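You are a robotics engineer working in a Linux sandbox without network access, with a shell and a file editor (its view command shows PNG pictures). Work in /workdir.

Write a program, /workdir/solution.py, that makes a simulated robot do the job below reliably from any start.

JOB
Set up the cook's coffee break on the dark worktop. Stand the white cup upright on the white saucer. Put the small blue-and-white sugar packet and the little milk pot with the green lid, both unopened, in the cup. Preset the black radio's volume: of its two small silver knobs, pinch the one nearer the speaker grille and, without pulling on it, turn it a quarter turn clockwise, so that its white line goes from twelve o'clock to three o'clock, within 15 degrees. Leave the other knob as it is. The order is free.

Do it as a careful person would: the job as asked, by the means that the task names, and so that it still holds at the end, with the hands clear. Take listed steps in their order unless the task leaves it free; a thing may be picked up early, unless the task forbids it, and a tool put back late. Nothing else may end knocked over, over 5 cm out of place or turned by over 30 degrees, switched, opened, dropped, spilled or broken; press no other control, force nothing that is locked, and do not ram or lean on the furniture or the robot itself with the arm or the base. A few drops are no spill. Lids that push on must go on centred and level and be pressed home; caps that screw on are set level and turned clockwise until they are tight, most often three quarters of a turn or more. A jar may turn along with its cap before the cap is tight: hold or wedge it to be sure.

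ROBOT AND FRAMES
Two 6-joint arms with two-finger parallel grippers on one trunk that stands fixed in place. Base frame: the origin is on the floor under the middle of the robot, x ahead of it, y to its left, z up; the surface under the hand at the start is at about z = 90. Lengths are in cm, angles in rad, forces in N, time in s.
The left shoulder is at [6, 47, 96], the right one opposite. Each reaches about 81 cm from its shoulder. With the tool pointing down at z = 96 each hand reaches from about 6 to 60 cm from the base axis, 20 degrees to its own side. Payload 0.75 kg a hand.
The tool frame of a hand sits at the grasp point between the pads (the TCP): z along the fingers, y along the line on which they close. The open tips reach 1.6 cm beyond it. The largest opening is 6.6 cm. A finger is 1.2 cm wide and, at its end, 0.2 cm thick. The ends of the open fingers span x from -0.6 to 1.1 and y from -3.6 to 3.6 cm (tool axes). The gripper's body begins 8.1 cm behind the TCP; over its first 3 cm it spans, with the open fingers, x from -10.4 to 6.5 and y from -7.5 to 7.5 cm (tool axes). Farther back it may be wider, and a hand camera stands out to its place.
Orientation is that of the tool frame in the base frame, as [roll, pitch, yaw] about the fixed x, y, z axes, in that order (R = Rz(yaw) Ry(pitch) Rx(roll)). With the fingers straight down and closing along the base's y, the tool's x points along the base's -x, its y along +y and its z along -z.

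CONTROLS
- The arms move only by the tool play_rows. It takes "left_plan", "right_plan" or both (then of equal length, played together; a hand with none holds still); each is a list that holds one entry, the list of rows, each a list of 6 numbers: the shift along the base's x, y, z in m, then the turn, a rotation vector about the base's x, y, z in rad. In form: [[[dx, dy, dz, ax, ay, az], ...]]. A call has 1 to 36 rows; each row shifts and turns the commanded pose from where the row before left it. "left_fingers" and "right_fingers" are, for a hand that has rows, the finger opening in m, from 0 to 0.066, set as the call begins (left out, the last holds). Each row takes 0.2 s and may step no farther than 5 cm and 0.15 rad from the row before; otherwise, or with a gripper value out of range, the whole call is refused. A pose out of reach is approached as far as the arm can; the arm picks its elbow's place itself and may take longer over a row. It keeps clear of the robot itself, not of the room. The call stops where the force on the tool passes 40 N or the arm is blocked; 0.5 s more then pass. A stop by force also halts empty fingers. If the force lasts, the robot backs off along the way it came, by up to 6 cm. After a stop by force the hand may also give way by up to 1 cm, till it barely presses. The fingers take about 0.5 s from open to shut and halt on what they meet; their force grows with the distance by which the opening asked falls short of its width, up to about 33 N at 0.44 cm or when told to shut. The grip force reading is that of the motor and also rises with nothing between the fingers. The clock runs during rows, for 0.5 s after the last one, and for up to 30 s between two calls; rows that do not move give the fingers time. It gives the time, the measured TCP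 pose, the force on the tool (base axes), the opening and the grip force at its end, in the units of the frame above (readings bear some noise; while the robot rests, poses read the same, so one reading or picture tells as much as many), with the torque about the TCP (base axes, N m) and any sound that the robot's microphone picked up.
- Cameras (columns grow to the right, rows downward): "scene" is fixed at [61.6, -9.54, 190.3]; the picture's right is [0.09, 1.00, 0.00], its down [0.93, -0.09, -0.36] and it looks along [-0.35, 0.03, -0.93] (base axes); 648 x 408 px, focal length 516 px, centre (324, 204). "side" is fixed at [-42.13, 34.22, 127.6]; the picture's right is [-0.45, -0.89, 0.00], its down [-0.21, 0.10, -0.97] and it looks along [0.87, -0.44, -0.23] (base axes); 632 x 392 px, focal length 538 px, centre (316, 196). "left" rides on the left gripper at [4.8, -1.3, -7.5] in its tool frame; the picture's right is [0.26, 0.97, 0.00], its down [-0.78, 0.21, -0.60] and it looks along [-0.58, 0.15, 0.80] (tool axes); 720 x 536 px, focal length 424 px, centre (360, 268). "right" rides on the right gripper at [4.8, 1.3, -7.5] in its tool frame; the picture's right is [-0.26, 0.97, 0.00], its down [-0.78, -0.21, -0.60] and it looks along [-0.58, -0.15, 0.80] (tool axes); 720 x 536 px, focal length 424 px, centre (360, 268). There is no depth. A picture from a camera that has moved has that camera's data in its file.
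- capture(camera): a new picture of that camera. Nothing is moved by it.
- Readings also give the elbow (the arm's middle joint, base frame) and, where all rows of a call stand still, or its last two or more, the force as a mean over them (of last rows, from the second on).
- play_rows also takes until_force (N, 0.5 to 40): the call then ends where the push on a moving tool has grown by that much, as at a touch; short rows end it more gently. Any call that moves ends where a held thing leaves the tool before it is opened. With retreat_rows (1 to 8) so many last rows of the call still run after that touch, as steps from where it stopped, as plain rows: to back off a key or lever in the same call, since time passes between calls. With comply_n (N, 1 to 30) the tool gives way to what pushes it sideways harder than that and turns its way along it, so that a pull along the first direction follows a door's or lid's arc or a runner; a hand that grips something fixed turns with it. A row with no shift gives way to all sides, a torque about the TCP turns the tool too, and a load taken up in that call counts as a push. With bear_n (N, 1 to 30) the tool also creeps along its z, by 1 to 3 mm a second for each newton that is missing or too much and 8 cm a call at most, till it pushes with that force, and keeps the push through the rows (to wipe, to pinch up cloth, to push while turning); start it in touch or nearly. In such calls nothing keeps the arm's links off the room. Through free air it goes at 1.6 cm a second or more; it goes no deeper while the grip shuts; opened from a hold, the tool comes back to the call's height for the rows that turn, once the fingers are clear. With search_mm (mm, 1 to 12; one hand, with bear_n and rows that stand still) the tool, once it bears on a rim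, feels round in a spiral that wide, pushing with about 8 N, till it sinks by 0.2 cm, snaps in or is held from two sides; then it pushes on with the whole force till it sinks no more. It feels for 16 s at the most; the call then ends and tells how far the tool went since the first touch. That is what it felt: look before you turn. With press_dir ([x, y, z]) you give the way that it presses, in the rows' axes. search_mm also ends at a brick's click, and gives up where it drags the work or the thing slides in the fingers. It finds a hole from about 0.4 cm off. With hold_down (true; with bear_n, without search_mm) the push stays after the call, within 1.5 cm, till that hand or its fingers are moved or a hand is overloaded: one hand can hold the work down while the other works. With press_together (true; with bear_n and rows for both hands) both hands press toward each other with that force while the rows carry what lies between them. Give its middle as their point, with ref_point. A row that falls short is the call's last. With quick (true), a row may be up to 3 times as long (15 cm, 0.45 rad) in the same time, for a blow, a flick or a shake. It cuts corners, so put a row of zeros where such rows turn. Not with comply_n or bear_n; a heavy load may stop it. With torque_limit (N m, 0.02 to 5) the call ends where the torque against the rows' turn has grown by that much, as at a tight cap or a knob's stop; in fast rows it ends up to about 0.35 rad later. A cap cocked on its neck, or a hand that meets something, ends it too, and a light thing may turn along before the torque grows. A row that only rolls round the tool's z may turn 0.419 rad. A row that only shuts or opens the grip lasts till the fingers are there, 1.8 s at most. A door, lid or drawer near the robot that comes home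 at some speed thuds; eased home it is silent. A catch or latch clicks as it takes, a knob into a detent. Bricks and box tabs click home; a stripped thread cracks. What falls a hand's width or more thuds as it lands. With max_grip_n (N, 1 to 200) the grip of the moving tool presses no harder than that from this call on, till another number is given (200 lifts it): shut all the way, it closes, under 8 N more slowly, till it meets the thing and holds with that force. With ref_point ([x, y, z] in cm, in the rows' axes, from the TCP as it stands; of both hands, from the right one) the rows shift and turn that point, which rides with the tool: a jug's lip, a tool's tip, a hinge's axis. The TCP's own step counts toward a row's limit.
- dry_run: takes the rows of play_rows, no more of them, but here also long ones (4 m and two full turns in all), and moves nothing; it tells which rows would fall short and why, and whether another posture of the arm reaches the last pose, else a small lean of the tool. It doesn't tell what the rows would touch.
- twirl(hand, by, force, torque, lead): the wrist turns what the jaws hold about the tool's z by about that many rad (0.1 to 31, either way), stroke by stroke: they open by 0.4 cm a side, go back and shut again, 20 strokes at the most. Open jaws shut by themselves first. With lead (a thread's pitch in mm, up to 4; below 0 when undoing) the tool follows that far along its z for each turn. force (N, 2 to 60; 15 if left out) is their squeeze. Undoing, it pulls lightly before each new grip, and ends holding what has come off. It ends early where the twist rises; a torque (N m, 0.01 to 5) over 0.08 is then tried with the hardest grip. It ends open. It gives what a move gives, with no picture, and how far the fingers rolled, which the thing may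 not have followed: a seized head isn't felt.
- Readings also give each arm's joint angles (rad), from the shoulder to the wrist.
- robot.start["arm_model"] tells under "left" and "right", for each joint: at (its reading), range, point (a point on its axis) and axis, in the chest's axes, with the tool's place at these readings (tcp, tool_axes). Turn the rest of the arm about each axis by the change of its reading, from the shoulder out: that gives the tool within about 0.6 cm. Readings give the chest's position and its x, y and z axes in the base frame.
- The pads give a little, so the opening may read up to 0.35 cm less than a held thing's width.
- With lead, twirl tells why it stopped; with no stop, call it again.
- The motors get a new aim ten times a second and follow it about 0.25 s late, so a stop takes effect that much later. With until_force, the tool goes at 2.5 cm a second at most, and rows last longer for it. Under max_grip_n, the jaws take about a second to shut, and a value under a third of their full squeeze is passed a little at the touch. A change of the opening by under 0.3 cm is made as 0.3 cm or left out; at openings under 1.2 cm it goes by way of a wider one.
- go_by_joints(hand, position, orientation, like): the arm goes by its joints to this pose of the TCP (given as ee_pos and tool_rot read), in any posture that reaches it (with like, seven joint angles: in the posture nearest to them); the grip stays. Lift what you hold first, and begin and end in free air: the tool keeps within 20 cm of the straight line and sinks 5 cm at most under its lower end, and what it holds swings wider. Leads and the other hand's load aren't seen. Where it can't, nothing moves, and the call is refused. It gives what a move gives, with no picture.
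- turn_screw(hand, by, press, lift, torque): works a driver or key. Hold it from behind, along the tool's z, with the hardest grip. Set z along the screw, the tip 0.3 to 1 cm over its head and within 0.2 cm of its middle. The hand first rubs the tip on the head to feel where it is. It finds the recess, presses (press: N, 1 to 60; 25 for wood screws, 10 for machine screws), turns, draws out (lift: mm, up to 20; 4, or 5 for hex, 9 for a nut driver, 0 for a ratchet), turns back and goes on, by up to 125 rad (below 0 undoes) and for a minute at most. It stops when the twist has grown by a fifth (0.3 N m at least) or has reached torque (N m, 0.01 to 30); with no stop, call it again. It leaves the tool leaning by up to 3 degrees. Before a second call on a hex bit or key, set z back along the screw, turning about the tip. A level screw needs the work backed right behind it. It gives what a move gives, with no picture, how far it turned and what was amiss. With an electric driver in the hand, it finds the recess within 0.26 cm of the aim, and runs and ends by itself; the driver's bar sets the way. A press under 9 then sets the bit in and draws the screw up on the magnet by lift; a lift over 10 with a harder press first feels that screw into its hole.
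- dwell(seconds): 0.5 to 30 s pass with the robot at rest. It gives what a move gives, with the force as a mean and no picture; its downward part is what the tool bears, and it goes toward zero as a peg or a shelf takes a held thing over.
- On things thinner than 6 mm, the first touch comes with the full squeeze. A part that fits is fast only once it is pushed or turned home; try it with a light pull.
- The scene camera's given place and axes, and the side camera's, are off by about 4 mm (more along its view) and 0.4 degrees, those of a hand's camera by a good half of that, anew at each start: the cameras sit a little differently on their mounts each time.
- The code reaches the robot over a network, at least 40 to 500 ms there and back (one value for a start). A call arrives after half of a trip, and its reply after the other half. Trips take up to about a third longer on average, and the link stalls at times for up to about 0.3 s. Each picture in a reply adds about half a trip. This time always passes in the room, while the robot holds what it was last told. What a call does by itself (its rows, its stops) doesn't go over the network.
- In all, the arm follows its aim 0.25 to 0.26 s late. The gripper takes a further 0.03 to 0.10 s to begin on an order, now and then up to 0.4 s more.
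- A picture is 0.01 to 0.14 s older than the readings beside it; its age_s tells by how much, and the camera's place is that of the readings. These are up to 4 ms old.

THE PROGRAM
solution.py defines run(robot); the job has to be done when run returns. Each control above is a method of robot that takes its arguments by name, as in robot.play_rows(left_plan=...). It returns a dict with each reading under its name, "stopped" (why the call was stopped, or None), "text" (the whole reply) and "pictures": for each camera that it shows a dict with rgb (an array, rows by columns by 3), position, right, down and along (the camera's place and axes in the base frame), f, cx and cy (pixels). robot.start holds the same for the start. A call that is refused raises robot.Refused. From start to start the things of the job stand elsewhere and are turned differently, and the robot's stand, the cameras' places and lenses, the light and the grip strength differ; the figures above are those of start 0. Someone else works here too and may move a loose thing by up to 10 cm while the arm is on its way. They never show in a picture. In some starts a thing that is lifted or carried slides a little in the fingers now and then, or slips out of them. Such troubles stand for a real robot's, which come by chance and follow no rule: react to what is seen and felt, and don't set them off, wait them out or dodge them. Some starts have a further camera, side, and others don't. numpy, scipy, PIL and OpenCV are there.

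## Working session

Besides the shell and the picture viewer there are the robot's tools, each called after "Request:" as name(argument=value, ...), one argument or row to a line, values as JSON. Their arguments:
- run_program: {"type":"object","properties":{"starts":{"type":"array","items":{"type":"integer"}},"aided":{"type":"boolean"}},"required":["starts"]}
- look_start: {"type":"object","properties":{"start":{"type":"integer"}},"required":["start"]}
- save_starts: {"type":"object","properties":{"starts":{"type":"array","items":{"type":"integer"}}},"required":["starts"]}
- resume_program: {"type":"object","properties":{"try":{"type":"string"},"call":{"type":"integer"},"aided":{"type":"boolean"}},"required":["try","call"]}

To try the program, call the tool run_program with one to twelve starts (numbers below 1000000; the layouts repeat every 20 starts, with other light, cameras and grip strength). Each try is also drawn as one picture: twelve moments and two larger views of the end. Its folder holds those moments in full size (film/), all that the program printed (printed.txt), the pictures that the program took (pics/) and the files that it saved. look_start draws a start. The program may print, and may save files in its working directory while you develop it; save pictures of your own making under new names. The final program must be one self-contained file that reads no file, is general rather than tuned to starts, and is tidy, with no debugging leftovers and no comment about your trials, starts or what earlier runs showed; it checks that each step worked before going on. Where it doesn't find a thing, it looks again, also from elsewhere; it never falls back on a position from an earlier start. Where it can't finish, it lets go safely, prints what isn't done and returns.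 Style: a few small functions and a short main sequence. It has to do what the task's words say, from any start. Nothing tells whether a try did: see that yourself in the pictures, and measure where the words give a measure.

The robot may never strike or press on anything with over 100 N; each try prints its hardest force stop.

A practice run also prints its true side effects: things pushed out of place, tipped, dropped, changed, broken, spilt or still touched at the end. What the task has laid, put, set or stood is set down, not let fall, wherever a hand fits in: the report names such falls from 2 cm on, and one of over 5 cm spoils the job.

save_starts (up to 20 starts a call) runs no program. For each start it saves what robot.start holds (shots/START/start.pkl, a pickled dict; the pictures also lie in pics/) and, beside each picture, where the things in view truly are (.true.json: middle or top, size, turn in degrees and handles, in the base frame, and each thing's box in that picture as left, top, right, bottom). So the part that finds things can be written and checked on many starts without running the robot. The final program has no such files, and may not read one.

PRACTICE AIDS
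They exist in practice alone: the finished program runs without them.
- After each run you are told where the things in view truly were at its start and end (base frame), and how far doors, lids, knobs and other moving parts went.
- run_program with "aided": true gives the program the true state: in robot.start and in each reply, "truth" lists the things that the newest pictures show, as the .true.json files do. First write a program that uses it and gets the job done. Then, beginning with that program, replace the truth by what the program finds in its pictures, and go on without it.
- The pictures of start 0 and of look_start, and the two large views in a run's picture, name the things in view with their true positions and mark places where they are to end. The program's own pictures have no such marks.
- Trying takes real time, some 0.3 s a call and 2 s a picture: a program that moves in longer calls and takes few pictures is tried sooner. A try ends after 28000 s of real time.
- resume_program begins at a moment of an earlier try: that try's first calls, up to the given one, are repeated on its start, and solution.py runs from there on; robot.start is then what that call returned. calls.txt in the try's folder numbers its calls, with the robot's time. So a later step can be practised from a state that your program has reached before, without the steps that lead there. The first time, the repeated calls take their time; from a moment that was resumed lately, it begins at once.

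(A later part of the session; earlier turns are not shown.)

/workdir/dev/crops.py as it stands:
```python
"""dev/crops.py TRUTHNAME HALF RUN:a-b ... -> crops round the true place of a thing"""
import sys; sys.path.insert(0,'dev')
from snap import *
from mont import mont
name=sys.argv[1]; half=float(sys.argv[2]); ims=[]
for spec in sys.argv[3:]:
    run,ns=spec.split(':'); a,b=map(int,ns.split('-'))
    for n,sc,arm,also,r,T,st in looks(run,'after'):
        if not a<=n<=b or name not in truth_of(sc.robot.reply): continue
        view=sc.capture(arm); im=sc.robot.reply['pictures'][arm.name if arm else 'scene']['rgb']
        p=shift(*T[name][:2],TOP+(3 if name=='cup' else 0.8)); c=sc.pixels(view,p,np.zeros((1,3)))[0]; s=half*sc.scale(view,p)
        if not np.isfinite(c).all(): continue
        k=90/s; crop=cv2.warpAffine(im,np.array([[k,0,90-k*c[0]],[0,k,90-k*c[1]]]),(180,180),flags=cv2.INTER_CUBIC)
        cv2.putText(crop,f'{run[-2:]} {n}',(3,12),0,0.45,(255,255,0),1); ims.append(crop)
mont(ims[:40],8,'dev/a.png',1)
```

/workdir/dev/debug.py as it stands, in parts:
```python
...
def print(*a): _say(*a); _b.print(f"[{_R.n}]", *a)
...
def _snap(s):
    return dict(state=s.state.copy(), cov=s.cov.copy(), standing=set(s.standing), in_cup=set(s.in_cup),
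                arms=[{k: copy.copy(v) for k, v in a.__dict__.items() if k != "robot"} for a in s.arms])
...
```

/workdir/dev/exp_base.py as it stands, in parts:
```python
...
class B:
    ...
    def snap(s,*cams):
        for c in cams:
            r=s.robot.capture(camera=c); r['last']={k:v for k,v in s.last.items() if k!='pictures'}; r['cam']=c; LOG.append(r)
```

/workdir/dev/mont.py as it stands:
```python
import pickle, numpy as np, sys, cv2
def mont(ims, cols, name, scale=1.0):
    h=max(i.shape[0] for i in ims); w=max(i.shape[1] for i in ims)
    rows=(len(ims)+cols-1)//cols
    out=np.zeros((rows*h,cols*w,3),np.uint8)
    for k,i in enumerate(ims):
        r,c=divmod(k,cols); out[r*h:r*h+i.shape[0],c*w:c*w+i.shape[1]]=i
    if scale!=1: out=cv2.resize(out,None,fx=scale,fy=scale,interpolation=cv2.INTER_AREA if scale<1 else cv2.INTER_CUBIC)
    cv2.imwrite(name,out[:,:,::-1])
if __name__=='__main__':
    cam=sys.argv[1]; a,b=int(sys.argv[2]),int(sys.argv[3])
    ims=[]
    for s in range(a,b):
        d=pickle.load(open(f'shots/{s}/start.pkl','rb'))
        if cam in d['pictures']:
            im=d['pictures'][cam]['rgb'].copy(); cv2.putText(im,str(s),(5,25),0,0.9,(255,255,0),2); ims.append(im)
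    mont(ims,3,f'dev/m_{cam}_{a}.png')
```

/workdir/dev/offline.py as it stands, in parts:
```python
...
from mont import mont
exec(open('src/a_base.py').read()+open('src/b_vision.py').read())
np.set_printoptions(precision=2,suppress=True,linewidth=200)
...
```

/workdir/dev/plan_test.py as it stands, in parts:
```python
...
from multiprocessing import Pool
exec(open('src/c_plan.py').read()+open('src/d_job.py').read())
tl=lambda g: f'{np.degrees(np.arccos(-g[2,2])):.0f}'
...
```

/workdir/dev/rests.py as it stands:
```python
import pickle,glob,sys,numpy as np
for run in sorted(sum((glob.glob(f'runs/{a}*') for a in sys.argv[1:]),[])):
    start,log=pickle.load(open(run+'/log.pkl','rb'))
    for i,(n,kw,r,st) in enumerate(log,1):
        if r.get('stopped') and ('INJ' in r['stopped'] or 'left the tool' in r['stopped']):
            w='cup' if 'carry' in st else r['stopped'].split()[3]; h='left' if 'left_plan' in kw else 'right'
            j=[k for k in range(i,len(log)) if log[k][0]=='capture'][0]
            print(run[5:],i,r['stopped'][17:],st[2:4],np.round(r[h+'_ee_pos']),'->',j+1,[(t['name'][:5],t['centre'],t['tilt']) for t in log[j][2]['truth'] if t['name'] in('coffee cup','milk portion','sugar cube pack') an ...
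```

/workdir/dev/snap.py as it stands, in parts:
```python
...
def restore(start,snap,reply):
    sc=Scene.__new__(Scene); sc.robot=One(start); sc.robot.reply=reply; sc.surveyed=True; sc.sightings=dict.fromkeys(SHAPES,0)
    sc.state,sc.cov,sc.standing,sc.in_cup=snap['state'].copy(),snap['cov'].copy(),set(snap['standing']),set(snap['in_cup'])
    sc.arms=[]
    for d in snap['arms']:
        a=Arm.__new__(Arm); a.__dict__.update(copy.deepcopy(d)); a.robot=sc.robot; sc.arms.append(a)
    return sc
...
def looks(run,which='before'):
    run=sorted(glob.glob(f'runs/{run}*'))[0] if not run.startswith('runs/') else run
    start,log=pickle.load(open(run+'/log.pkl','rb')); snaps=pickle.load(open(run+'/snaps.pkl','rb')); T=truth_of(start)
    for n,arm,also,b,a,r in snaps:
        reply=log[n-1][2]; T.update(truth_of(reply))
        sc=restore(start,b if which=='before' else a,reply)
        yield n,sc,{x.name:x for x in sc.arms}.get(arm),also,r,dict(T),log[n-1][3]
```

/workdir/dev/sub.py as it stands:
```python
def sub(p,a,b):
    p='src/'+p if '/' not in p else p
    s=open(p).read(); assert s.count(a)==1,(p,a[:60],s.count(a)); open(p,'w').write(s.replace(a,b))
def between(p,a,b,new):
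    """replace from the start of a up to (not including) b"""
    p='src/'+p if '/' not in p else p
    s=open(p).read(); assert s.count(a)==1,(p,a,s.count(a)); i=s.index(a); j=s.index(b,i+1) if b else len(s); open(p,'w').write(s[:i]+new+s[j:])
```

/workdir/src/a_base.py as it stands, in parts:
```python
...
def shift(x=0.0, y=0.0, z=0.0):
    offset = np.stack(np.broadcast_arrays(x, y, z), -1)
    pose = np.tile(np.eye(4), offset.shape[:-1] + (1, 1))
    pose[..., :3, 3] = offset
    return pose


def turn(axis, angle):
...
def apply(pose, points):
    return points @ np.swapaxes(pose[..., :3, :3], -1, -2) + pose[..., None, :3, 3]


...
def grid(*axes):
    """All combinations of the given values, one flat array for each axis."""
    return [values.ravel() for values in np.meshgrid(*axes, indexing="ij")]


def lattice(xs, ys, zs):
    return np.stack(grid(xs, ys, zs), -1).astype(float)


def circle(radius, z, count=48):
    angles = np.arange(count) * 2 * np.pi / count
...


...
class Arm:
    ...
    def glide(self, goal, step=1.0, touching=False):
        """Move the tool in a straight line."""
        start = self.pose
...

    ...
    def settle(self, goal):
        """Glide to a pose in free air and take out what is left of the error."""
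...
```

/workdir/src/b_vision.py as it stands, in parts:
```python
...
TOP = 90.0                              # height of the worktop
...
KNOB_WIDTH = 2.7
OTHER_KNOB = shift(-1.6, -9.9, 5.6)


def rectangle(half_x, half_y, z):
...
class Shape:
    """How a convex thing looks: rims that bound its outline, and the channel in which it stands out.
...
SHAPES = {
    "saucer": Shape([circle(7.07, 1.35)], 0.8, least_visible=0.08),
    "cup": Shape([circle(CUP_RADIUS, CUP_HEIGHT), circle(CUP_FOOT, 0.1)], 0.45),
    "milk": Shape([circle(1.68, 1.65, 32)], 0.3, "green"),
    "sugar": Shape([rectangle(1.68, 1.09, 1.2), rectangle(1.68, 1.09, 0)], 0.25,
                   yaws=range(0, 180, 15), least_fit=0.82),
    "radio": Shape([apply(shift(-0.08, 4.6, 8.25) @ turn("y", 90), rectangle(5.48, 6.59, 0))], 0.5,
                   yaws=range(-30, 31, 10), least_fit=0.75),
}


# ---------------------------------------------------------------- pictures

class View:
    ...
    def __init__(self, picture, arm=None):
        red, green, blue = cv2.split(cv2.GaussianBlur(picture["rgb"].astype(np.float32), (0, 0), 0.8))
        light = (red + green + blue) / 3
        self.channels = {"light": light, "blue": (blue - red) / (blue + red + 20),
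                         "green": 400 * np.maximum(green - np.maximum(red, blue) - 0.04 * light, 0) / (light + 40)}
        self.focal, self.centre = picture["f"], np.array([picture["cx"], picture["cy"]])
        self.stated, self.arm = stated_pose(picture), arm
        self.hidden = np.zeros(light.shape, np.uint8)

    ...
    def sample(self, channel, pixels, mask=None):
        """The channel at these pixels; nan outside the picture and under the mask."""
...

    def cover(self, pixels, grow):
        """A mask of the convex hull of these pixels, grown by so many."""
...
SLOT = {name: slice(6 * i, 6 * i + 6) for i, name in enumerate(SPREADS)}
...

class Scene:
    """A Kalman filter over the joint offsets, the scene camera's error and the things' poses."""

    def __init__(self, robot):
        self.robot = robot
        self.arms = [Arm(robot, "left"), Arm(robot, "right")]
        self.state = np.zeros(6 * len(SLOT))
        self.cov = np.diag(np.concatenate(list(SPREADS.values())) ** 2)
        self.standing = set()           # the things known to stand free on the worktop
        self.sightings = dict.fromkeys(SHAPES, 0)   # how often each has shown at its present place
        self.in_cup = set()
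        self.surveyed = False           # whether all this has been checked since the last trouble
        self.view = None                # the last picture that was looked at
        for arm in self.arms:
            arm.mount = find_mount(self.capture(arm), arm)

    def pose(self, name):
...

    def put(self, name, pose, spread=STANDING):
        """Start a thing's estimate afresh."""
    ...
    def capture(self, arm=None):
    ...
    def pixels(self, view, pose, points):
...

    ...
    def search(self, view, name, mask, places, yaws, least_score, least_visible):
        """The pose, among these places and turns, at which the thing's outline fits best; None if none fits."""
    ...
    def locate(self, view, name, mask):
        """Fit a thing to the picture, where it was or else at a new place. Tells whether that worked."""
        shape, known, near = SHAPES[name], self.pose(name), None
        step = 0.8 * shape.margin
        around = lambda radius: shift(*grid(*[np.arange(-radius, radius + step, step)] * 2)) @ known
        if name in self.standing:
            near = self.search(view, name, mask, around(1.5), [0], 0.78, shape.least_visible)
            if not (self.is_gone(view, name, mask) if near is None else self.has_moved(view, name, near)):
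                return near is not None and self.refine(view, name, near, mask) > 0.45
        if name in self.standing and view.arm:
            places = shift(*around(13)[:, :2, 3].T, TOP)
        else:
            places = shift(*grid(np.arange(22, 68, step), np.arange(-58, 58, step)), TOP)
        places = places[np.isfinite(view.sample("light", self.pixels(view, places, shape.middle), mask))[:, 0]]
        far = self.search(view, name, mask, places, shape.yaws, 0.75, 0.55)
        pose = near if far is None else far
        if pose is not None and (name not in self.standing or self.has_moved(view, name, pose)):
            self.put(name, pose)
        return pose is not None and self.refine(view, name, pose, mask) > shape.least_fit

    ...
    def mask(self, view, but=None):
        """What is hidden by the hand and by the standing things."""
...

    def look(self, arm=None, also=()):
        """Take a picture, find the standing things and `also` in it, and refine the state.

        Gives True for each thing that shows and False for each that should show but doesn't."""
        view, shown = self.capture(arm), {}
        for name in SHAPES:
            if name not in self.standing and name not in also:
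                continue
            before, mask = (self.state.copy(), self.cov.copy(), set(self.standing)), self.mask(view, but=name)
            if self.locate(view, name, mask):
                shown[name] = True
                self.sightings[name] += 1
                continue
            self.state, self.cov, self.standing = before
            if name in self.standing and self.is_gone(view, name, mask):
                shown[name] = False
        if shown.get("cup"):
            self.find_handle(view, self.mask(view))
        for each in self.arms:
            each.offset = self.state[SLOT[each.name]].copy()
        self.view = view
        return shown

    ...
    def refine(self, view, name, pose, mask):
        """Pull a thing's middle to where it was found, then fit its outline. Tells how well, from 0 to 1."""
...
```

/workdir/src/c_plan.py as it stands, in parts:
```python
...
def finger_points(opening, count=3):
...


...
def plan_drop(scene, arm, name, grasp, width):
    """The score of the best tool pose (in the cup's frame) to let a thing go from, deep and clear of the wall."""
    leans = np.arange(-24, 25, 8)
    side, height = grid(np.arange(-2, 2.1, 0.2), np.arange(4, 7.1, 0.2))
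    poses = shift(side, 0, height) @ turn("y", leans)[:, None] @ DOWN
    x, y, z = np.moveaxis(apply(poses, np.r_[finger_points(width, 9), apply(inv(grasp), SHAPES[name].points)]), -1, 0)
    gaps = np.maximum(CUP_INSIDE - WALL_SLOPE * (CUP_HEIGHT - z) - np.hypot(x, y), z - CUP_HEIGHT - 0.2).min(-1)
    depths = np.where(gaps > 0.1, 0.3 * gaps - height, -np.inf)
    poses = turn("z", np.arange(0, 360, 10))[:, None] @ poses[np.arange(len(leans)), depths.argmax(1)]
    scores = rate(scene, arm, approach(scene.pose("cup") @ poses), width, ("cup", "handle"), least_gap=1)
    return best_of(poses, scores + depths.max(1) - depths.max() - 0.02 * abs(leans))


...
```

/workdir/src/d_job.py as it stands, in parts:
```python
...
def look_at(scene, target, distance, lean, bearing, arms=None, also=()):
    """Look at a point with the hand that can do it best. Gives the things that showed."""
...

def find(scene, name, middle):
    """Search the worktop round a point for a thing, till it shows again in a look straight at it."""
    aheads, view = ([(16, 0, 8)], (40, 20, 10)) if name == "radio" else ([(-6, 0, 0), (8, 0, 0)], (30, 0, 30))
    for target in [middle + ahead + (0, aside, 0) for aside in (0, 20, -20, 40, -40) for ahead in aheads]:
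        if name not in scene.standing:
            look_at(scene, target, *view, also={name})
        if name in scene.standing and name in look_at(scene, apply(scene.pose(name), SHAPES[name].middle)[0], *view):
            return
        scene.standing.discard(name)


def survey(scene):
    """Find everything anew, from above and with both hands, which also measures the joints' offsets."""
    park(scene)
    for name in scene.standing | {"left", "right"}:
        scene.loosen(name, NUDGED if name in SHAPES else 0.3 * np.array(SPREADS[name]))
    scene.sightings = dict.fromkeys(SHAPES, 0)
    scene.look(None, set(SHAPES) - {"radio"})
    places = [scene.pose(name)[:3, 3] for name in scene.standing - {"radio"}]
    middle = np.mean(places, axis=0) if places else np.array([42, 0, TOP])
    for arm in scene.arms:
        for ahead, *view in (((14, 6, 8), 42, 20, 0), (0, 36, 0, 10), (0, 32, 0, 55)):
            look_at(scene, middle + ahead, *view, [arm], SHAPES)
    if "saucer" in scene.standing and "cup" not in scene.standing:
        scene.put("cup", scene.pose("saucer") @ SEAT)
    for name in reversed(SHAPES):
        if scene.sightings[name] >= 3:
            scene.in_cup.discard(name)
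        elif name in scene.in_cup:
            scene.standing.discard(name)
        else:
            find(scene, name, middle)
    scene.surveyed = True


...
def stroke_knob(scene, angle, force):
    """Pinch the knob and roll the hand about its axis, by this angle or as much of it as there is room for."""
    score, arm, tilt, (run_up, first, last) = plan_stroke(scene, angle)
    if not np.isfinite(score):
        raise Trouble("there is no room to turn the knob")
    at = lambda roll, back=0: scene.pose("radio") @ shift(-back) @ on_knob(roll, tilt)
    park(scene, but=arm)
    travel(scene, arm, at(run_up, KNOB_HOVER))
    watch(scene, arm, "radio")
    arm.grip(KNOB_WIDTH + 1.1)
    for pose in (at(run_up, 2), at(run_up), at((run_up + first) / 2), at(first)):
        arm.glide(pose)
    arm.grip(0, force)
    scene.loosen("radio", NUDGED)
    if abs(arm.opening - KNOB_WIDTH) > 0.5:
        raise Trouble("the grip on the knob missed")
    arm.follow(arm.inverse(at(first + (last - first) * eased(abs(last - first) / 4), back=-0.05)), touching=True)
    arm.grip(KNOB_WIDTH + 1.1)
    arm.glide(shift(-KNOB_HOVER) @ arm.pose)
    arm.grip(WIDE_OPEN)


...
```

```bash
cd /workdir; grep -n "SHAPES\[" src/*.py | cut -c1-140; python - <<'E'
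import sys,re; sys.path.insert(0,'dev')
from sub import *
s=open('src/b_vision.py').read(); i=s.index('class Scene:')
s=s[:i]+s[i:].replace('SHAPES[name]','self.shapes[name]'); open('src/b_vision.py','w').write(s)
sub('b_vision.py','''                   yaws=range(-30, 31, 10), least_fit=0.75),
}
''','''                   yaws=range(-30, 31, 10), least_fit=0.75),
}
POT = np.array([circle(1.75, 0.8, 32), circle(1.2, -0.8, 32)])
FALLEN = {"milk": [Shape(apply(shift(z=0.85) @ turn("y", 180), POT), 0.3, least_fit=0.75),      # lid down
                   Shape(apply(shift(z=1.4) @ turn("y", 70), POT), 0.4, "light or green", range(0, 360, 15))]}
''')
sub('b_vision.py','''        self.channels = {"light": light, "blue": (blue - red) / (blue + red + 20),
                         "green": 400 * np.maximum(green - np.maximum(red, blue) - 0.04 * light, 0) / (light + 40)}
''','''        lid = 400 * np.maximum(green - np.maximum(red, blue) - 0.04 * light, 0) / (light + 40)
        self.channels = {"light": light, "green": lid, "light or green": light + lid,
                         "blue": (blue - red) / (blue + red + 20)}
''')
sub('b_vision.py','''        self.standing = set()           # the things known''','''        self.shapes = dict(SHAPES)      # how each thing looks, the way that it lies now
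        self.standing = set()           # the things known''')
sub('b_vision.py','''            near = self.search(view, name, mask, around(1.5), [0], 0.78, shape.least_visible)''','''            doubt = np.clip(2 * np.sqrt(self.cov.diagonal()[SLOT[name]][0]), 1.5, 4)
            near = self.search(view, name, mask, around(doubt), [0], 0.78, shape.least_visible)''')
sub('c_plan.py','''    x, y, z = np.moveaxis(apply(poses, np.r_[finger_points(width, 9), apply(inv(grasp), SHAPES[name].points)]), -1, 0)
''','''    points = np.r_[finger_points(width, 9), apply(inv(grasp), scene.shapes[name].points)]
    x, y, z = np.moveaxis(apply(poses, points), -1, 0)
''')
between('d_job.py','def find(','def survey(','''def find(scene, name, middle):
    """Search the worktop round a point for a thing, however it lies, till it shows again in a look straight at it."""
    aheads, view = ([(16, 0, 8)], (40, 20, 10)) if name == "radio" else ([(-6, 0, 0), (8, 0, 0)], (30, 0, 30))
    for target in [middle + ahead + (0, aside, 0) for aside in (0, 20, -20, 40, -40) for ahead in aheads]:
        for shape in FALLEN.get(name, []) + [SHAPES[name]]:
            if name not in scene.standing:
                scene.shapes[name] = shape
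                look_at(scene, target, *view, also={name})
        if name in scene.standing and name in look_at(scene, apply(scene.pose(name), SHAPES[name].middle)[0], *view):
            return
        scene.standing.discard(name)


''')
sub('d_job.py','''    for pose in (at(run_up, 2), at(run_up), at((run_up + first) / 2), at(first)):
        arm.glide(pose)
''','''    arm.settle(at(run_up, 2))
    for roll in (run_up, (run_up + first) / 2, first):
        arm.glide(at(roll))
''')
sub('dev/snap.py',"sc.surveyed=True;","sc.surveyed=True; sc.shapes=dict(snap.get('shapes',{}) and {k:(FALLEN.get(k,[])+[SHAPES[k]])[v] for k,v in snap['shapes'].items()} or SHAPES);")
sub('dev/debug.py',"in_cup=set(s.in_cup),","in_cup=set(s.in_cup), shapes={k: (FALLEN.get(k, []) + [SHAPES[k]]).index(v) for k, v in s.shapes.items()},")
E
cat > dev/forms.py <<'E'
"""How well do the fallen forms of the milk fit in logged pictures?"""
import sys; sys.path.insert(0,'dev')
from snap import *
from multiprocessing import Pool
def job(spec):
    run,ns=spec.split(':'); a,b=map(int,ns.split('-')); out=[]
    for n,sc,arm,also,r,T,st in looks(run,'after'):
        if not a<=n<=b or arm is None: continue
        view=sc.capture(arm); row=f"{run[-2:]} {n} tilt{T['milk'][4]:.0f} "
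        sc.standing.discard('milk'); keep=sc.state.copy(),sc.cov.copy(),set(sc.standing); mask=sc.mask(view,but='milk')
        px=sc.pixels(view,shift(*T['milk'][:2],TOP+1),circle(1.7,0,16)); row+=f"vis{np.isfinite(view.sample('light',px,mask)).mean():.1f} "
        for shape in FALLEN['milk']+[SHAPES['milk']]:
            sc.state,sc.cov,sc.standing=keep[0].copy(),keep[1].copy(),set(keep[2]); sc.shapes['milk']=shape; fits=[]
            sc.refine=lambda *x,f=Scene.refine,sc=sc: fits.append(f(sc,*x)) or fits[-1]
            t=time.time(); ok=sc.locate(view,'milk',mask)
            row+=f"| {'OK' if ok else '--'} "+(f"{fits[0]:.2f} e{norm(sc.state[SLOT['milk']][:2]-T['milk'][:2]):.1f} y{sc.state[SLOT['milk']][5]:.0f}" if fits else '')+' '
        if 'vis0.0' not in row or 'OK' in row: out.append(row)
    return '\n'.join(out)
with Pool(2) as p: print('\n'.join(p.map(job,sys.argv[1:],1)))
E
time python dev/forms.py 018_start42:50-75 018_start43:79-105 018_start46:51-80 018_start46:230-245 018_start53:100-125 018_start47:5-17
```

```text
src/b_vision.py:217:            score, visible = self.match(view, SHAPES[name], poses, mask)
src/b_vision.py:225:        shape, known, near = SHAPES[name], self.pose(name), None
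src/b_vision.py:245:        shape, pose = SHAPES[name], self.pose(name)
src/b_vision.py:277:        score, visible = self.match(view, SHAPES[name], self.pose(name)[None], mask)
src/b_vision.py:278:        return visible[0] >= SHAPES[name].least_visible and score[0] < 0.5
src/b_vision.py:281:        middle = SHAPES[name].middle
src/b_vision.py:290:        return view.hidden | sum(view.cover(self.pixels(view, self.pose(name), SHAPES[name].points), 3)
src/b_vision.py:329:        prior, middle = self.state.copy(), SHAPES[name].middle.repeat(2, axis=0)
src/b_vision.py:336:        return close / len(marks[0]) * self.match(view, SHAPES[name], self.pose(name)[None], mask)[0][0] if close > 11 e
src/c_plan.py:117:CUP_BODY = np.r_[SHAPES["cup"].points[::4], HANDLE[::2]]
src/c_plan.py:139:    x, y, z = np.moveaxis(apply(poses, np.r_[finger_points(width, 9), apply(inv(grasp), SHAPES[name].points)]), -1, 0)
src/d_job.py:30:        if name in scene.standing and name in look_at(scene, apply(scene.pose(name), SHAPES[name].middle)[0], *view):
42 54 tilt180 vis0.1 | -- 0.34 e11.0 y-8 | -- 0.57 e34.8 y177 | --  
42 56 tilt180 vis0.2 | -- 0.25 e32.9 y3 | OK 0.74 e36.6 y131 | --  
42 59 tilt180 vis0.8 | OK 0.98 e0.3 y-5 | -- 0.46 e25.5 y2 | --  
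42 61 tilt180 vis1.0 | OK 0.98 e0.3 y4 | OK 0.85 e0.4 y-160 | --  
42 63 tilt180 vis1.0 | OK 0.93 e0.4 y-1 | -- 0.57 e0.3 y-128 | --  
42 65 tilt180 vis1.0 | OK 0.96 e0.4 y-3 | -- 0.50 e0.6 y207 | --  
42 67 tilt180 vis0.4 | -- 0.50 e26.5 y-23 | OK 0.68 e25.2 y-27 | --  
42 71 tilt180 vis0.8 | OK 0.92 e0.4 y1 | OK 0.78 e0.5 y158 | --  
43 81 tilt180 vis1.0 | OK 0.95 e0.3 y-0 | OK 0.98 e0.4 y-186 | --  
43 83 tilt180 vis1.0 | OK 0.98 e0.3 y-4 | OK 0.95 e0.4 y-180 | --  
43 85 tilt180 vis1.0 | OK 0.93 e0.3 y0 | OK 0.83 e0.2 y134 | --  
43 88 tilt180 vis1.0 | OK 0.85 e0.4 y0 | OK 0.78 e0.7 y-138 | --  
43 90 tilt180 vis1.0 | OK 0.93 e0.4 y-7 | -- 0.46 e24.0 y-161 | --  
43 92 tilt180 vis1.0 | OK 0.90 e0.5 y5 | -- 0.43 e2.0 y75 | --  
43 95 tilt180 vis1.0 | OK 0.96 e0.3 y-1 | -- 0.43 e22.2 y3 | --  
43 97 tilt180 vis1.0 | OK 0.86 e0.3 y-4 | OK 0.72 e0.2 y141 | --  
43 104 tilt180 vis1.0 | OK 0.89 e0.5 y-3 | OK 0.69 e20.2 y-25 | --  
46 53 tilt70 vis1.0 | -- 0.47 e26.2 y15 | OK 0.67 e0.3 y-162 | -- 0.29 e0.5 y-5 
46 55 tilt70 vis1.0 | -- 0.56 e28.1 y7 | -- 0.52 e0.3 y-161 | -- 0.41 e0.9 y-7 
46 57 tilt70 vis1.0 | -- 0.23 e23.1 y-11 | OK 0.77 e0.3 y-160 | --  
46 60 tilt70 vis1.0 | --  | -- 0.39 e0.3 y-158 | --  
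46 62 tilt70 vis1.0 | --  | -- 0.52 e0.3 y-155 | --  
46 64 tilt70 vis1.0 | --  | -- 0.41 e28.9 y-4 | --  
46 67 tilt70 vis1.0 | --  | OK 0.78 e0.5 y-169 | -- 0.14 e0.6 y-14 
46 69 tilt70 vis1.0 | -- 0.43 e26.1 y-10 | OK 0.74 e0.3 y-160 | --  
46 71 tilt70 vis1.0 | --  | OK 0.81 e0.3 y-160 | --  
46 76 tilt70 vis1.0 | -- 0.49 e28.8 y-6 | OK 0.90 e0.4 y-156 | --  
46 232 tilt70 vis0.5 | -- 0.50 e1.1 y2 | -- 0.55 e20.0 y-22 | --  
46 234 tilt70 vis0.7 | -- 0.29 e1.8 y2 | OK 0.78 e0.9 y144 | --  
46 236 tilt70 vis0.3 | -- 0.32 e13.4 y1 | -- 0.37 e13.8 y-156 | --  
46 239 tilt70 vis1.0 | -- 0.54 e22.7 y13 | -- 0.38 e17.4 y-2 | --  
46 241 tilt70 vis0.8 | -- 0.61 e1.9 y8 | -- 0.47 e20.5 y30 | --  
46 243 tilt70 vis1.0 | -- 0.43 e21.1 y2 | -- 0.35 e19.2 y8 | --  
53 102 tilt70 vis0.1 | --  | -- 0.00 e35.1 y-18 | --  
53 109 tilt70 vis1.0 | OK 0.78 e25.9 y12 | -- 0.38 e25.5 y-1 | --  
53 113 tilt70 vis0.6 | -- 0.52 e26.4 y3 | -- 0.41 e25.4 y29 | --  
53 116 tilt70 vis0.5 | -- 0.41 e28.4 y-4 | -- 0.46 e26.9 y152 | --  
53 124 tilt70 vis0.2 | -- 0.54 e30.4 y11 | -- 0.52 e28.8 y143 | --  
47 7 tilt0 vis1.0 | -- 0.22 e13.8 y1 | OK 0.68 e0.5 y139 | OK 0.93 e0.4 y-2 
47 9 tilt0 vis0.4 | -- 0.53 e26.4 y-11 | -- 0.52 e19.8 y1 | --  
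47 14 tilt0 vis1.0 | -- 0.41 e18.0 y0 | OK 0.75 e0.3 y-160 | OK 0.98 e0.5 y3 
47 16 tilt0 vis1.0 | -- 0.37 e23.4 y-7 | OK 0.62 e0.2 y196 | OK 0.95 e0.2 y-4 
real	1m7.102s
user	1m57.375s
sys	0m7.920s
```

```bash
cd /workdir; cat > /tmp/f.py <<'E'
import sys; sys.path.insert(0,'dev')
from snap import *
from mont import mont
ims=[]
for spec in '018_start42:56,67:1 018_start43:104:1 018_start53:109:0 018_start46:60,55,57,239:1'.split():
    run,ns,k=spec.split(':'); ns=[int(x) for x in ns.split(',')]
    for n,sc,arm,also,r,T,st in looks(run,'after'):
        if n not in ns: continue
        view=sc.capture(arm); sc.standing.discard('milk'); sc.shapes['milk']=FALLEN['milk'][int(k)]; sc.locate(view,'milk',sc.mask(view))
        im=sc.robot.reply['pictures'][arm.name]['rgb'].copy()
        px=sc.pixels(view,sc.pose('milk'),sc.shapes['milk'].points); c=px.mean(0)
        cv2.circle(im,tuple(c.astype(int)),40,(255,0,255),2); print(run,n,sc.state[SLOT['milk']][:2],T['radio'][:2]); ims.append(im)
mont(ims,4,'dev/a.png',0.5)
E
python /tmp/f.py
```

```text
018_start42 56 [ 66.58 -31.78] [ 54.9 -15. ]
018_start42 67 [ 60.13 -17.96] [ 54.9 -15. ]
018_start43 104 [61.53 13.68] [54.9 15. ]
018_start53 109 [60.95 13.24] [54.9 15. ]
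018_start46 55 [40.61  8.21] [59.9 20. ]
018_start46 57 [40.55  8.17] [59.9 20. ]
018_start46 60 [40.56  8.17] [59.9 20. ]
018_start46 239 [63.93 12.67] [59.9 20. ]
```

View /workdir/dev/a.png

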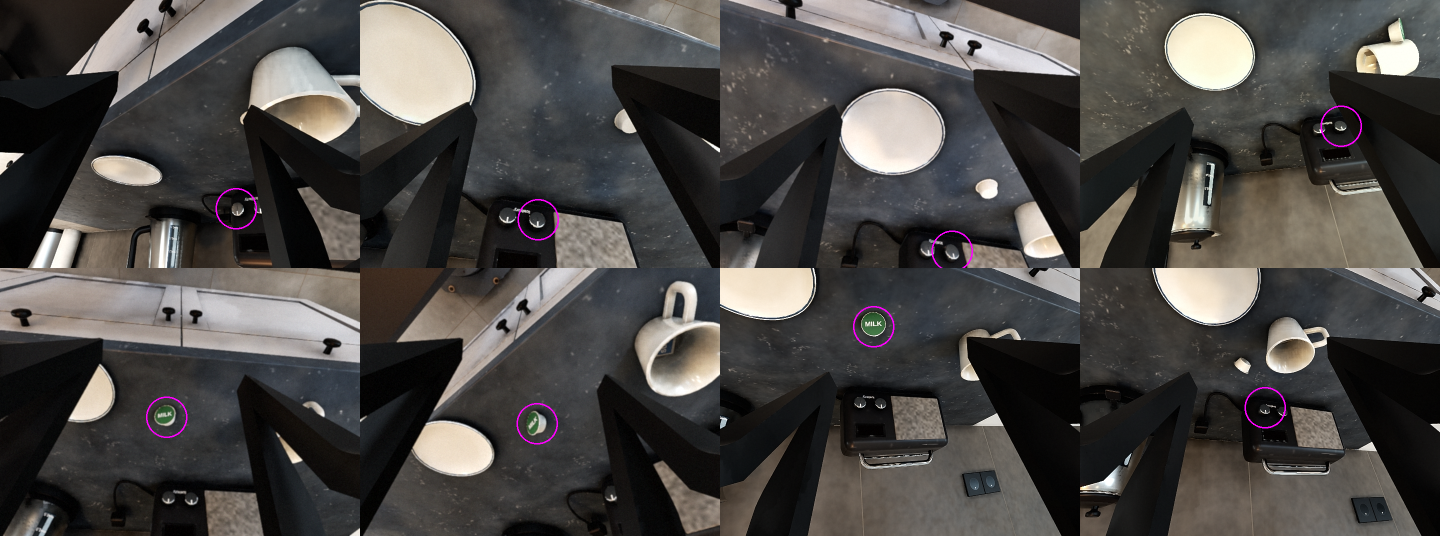

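```bash
cd /workdir; python - <<'E'
import sys,re; sys.path.insert(0,'dev')
from sub import *
between('b_vision.py','        return view.hidden | sum(view.cover(','    def look(','''        parts = [(name, shape.points) for name, shape in self.shapes.items()] + [("radio", KNOB_PANEL)]
        return view.hidden | sum(view.cover(self.pixels(view, self.pose(name), points), 3)
                                 for name, points in parts if name in self.standing - {but})

''')
sub('b_vision.py','''OTHER_KNOB = shift(-1.6, -9.9, 5.6)
''','''OTHER_KNOB = shift(-1.6, -9.9, 5.6)
KNOB_PANEL = lattice([-1.6, 0], [-11.3, -3.8], [4.2, 7])
''')
E
cat > /tmp/d.py <<'E'
import sys; sys.path.insert(0,'dev')
from snap import *
from multiprocessing import Pool
V=[]
for spec in '018_start46:53,55,57,60,62,64,67,69,71,76,234,239,241,243 018_start53:109 018_start42:59,61,63,65 018_start43:81,83,85,88,90,92'.split():
    run,ns=spec.split(':'); ns=[int(x) for x in ns.split(',')]
    for n,sc,arm,also,r,T,st in looks(run,'after'):
        if n in ns:
            view=sc.capture(arm); sc.standing.discard('milk'); k=int(T['milk'][4]<100); sc.shapes['milk']=FALLEN['milk'][k]; keep=sc.state.copy(),sc.cov.copy()
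            mask=sc.mask(view); places=shift(*grid(T['milk'][0]+np.arange(-1.2,1.3,.15),T['milk'][1]+np.arange(-1.2,1.3,.15)),TOP)
            yaws=[0] if not k else [-160] if n<100 else range(0,360,10)
            p=sc.search(view,'milk',mask,places,yaws,0.3,0.3)
            if p is not None: V.append((sc,view,mask,p,keep,k))
def fits(q):
    R1,h1,R2,h2,z=q; out=[]
    pot=np.array([circle(R1,h1,32),circle(R2,h2,32)])
    forms=[Shape(apply(shift(z=.85)@turn('y',180),pot),.3),Shape(apply(shift(z=z)@turn('y',70),pot),.4,'light or green')]
    for sc,view,mask,p,keep,k in V:
        sc.state,sc.cov=keep[0].copy(),keep[1].copy(); sc.shapes['milk']=forms[k]; sc.put('milk',p); out.append(sc.refine(view,'milk',p,mask))
    return np.array(out)
K=np.array([v[-1] for v in V])
Q=[(R1,h1,R2,h2,1.4) for R1 in(1.7,1.75,1.8,1.85) for h1 in(.72,.8) for R2 in(1.15,1.2,1.27) for h2 in(-.8,)]
with Pool(2) as P: F=P.map(fits,Q)
for q,f in zip(Q,F): print(q,f[K==0].mean().round(2),f[K==1].mean().round(2),f[K==1].min().round(2))
best=np.argmax([f[K==1].mean() for f in F]); print(F[best])
E
time python /tmp/d.py
```

```text
(1.7, 0.72, 1.15, -0.8, 1.4) 0.4 0.58 0.0
(1.7, 0.72, 1.2, -0.8, 1.4) 0.68 0.64 0.0
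(1.7, 0.72, 1.27, -0.8, 1.4) 0.8 0.69 0.21
(1.7, 0.8, 1.15, -0.8, 1.4) 0.59 0.64 0.0
(1.7, 0.8, 1.2, -0.8, 1.4) 0.74 0.65 0.0
(1.7, 0.8, 1.27, -0.8, 1.4) 0.81 0.71 0.0
(1.75, 0.72, 1.15, -0.8, 1.4) 0.82 0.68 0.38
(1.75, 0.72, 1.2, -0.8, 1.4) 0.95 0.71 0.31
(1.75, 0.72, 1.27, -0.8, 1.4) 0.96 0.73 0.46
(1.75, 0.8, 1.15, -0.8, 1.4) 0.86 0.72 0.38
(1.75, 0.8, 1.2, -0.8, 1.4) 0.94 0.72 0.33
(1.75, 0.8, 1.27, -0.8, 1.4) 0.94 0.73 0.51
(1.8, 0.72, 1.15, -0.8, 1.4) 0.9 0.83 0.56
(1.8, 0.72, 1.2, -0.8, 1.4) 0.98 0.85 0.57
(1.8, 0.72, 1.27, -0.8, 1.4) 0.98 0.85 0.59
(1.8, 0.8, 1.15, -0.8, 1.4) 0.94 0.84 0.53
(1.8, 0.8, 1.2, -0.8, 1.4) 0.98 0.85 0.56
(1.8, 0.8, 1.27, -0.8, 1.4) 0.98 0.85 0.57
(1.85, 0.72, 1.15, -0.8, 1.4) 0.93 0.85 0.54
(1.85, 0.72, 1.2, -0.8, 1.4) 0.98 0.87 0.52
(1.85, 0.72, 1.27, -0.8, 1.4) 0.98 0.89 0.55
(1.85, 0.8, 1.15, -0.8, 1.4) 0.97 0.87 0.51
(1.85, 0.8, 1.2, -0.8, 1.4) 0.98 0.88 0.49
(1.85, 0.8, 1.27, -0.8, 1.4) 0.98 0.87 0.5
[0.82 0.83 0.98 0.97 0.95 0.98 0.83 0.87 0.91 0.98 0.95 0.91 0.87 0.88 0.55 0.97 0.98 0.98 0.98 0.98 0.98 0.98 0.98 0.98 0.96]
real	0m6.845s
user	0m9.686s
sys	0m1.002s
```

```bash
cd /workdir; python - <<'E'
import sys,re; sys.path.insert(0,'dev')
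from sub import *
between('b_vision.py','POT = np.array(','\n\n# ------','''POT = np.array([circle(1.82, 0.76, 32), circle(1.24, -0.8, 32)])
FALLEN = {"milk": [Shape(apply(shift(z=0.85) @ turn("y", 180), POT), 0.3, least_fit=0.85),
                   Shape(apply(shift(z=1.4) @ turn("y", 70), POT), 0.4, "light or green",
                         yaws=range(0, 360, 15), least_fit=0.75)]}      # lid down, and on its side
''')
between('d_job.py','def find(','def survey(','''def find(scene, name, middle):
    """Search the worktop round a point for a thing, however it lies, till it shows again from another side."""
    aheads, distance, lean = ([(16, 0, 8)], 40, 20) if name == "radio" else ([(-6, 0, 0), (8, 0, 0)], 30, 0)
    for target in [middle + ahead + (0, aside, 0) for aside in (0, 20, -20, 40, -40) for ahead in aheads]:
        for shape in FALLEN.get(name, []) + [SHAPES[name]]:
            if name not in scene.standing:
                scene.shapes[name] = shape
                look_at(scene, target, distance, lean, 30, also={name})
        for bearing in (0, 60, 30) if name in scene.standing else ():
            seen = look_at(scene, apply(scene.pose(name), SHAPES[name].middle)[0], distance, lean, bearing)
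            if name in seen and scene.sightings[name] > 1:
                return
        scene.standing.discard(name)


''')
E
time python dev/forms.py 018_start42:50-75 018_start43:79-105 018_start46:51-80 018_start46:230-245 018_start53:100-125 018_start47:5-17 | grep -v "vis0.[0-4].*-- .*-- .*-- "
```

```text
42 59 tilt180 vis0.8 | OK 0.97 e0.3 y-0 | OK 0.97 e0.5 y171 | --  
42 61 tilt180 vis1.0 | OK 0.98 e0.3 y-2 | -- 0.75 e0.4 y-155 | --  
42 63 tilt180 vis1.0 | OK 0.98 e0.4 y-3 | -- 0.39 e0.4 y-119 | --  
42 65 tilt180 vis1.0 | OK 0.98 e0.4 y3 | -- 0.35 e0.7 y195 | --  
42 71 tilt180 vis0.8 | OK 0.97 e0.4 y3 | OK 0.76 e0.5 y159 | --  
43 81 tilt180 vis1.0 | OK 0.98 e0.3 y-0 | OK 0.85 e0.4 y174 | --  
43 83 tilt180 vis1.0 | OK 0.98 e0.3 y-2 | -- 0.75 e0.4 y179 | --  
43 85 tilt180 vis1.0 | OK 0.98 e0.3 y1 | -- 0.70 e0.2 y129 | --  
43 88 tilt180 vis1.0 | OK 0.98 e0.4 y2 | -- 0.60 e0.7 y-135 | --  
43 90 tilt180 vis1.0 | OK 0.98 e0.4 y2 | -- 0.27 e1.5 y-143 | --  
43 92 tilt180 vis1.0 | OK 0.98 e0.4 y1 | -- 0.42 e2.0 y73 | --  
43 95 tilt180 vis1.0 | OK 0.98 e0.3 y-5 | -- 0.41 e0.5 y-190 | --  
43 97 tilt180 vis1.0 | OK 0.98 e0.4 y-3 | -- 0.71 e0.2 y142 | --  
43 104 tilt180 vis1.0 | OK 0.97 e0.5 y1 | -- 0.33 e1.4 y-124 | --  
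46 53 tilt70 vis1.0 | --  | OK 0.82 e0.2 y-155 | -- 0.29 e0.5 y-5 
46 55 tilt70 vis1.0 | --  | -- 0.72 e0.3 y-159 | -- 0.41 e0.9 y-7 
46 57 tilt70 vis1.0 | -- 0.24 e23.1 y1 | OK 0.95 e0.3 y-160 | --  
46 60 tilt70 vis1.0 | --  | OK 0.97 e0.3 y-158 | --  
46 62 tilt70 vis1.0 | --  | OK 0.97 e0.3 y-157 | --  
46 64 tilt70 vis1.0 | --  | OK 0.98 e0.3 y-157 | --  
46 67 tilt70 vis1.0 | --  | OK 0.77 e0.7 y126 | -- 0.14 e0.6 y-14 
46 69 tilt70 vis1.0 | --  | OK 0.85 e0.2 y-159 | --  
46 71 tilt70 vis1.0 | --  | OK 0.93 e0.3 y-160 | --  
46 76 tilt70 vis1.0 | --  | -- 0.68 e0.4 y-107 | --  
46 232 tilt70 vis0.5 | -- 0.61 e1.1 y2 | -- 0.58 e13.8 y-156 | --  
46 234 tilt70 vis0.7 | -- 0.30 e1.8 y-0 | OK 0.95 e0.3 y-17 | --  
46 239 tilt70 vis1.0 | -- 0.23 e1.1 y5 | OK 0.95 e0.3 y-21 | --  
46 241 tilt70 vis0.8 | -- 0.57 e1.9 y7 | OK 0.87 e0.3 y-19 | --  
46 243 tilt70 vis1.0 | --  | OK 0.93 e0.3 y-20 | --  
53 109 tilt70 vis1.0 | --  | --  | --  
53 113 tilt70 vis0.6 | -- 0.40 e1.2 y3 | -- 0.26 e6.0 y25 | --  
53 116 tilt70 vis0.5 | --  | -- 0.65 e0.1 y130 | --  
47 7 tilt0 vis1.0 | -- 0.24 e13.7 y4 | -- 0.68 e0.2 y-186 | OK 0.93 e0.4 y-2 
47 14 tilt0 vis1.0 | -- 0.43 e0.3 y-4 | -- 0.62 e0.3 y-161 | OK 0.98 e0.5 y3 
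47 16 tilt0 vis1.0 | -- 0.39 e0.7 y-6 | -- 0.57 e0.5 y-129 | OK 0.95 e0.2 y-4 
real	1m6.577s
user	1m55.888s
sys	0m7.173s
```

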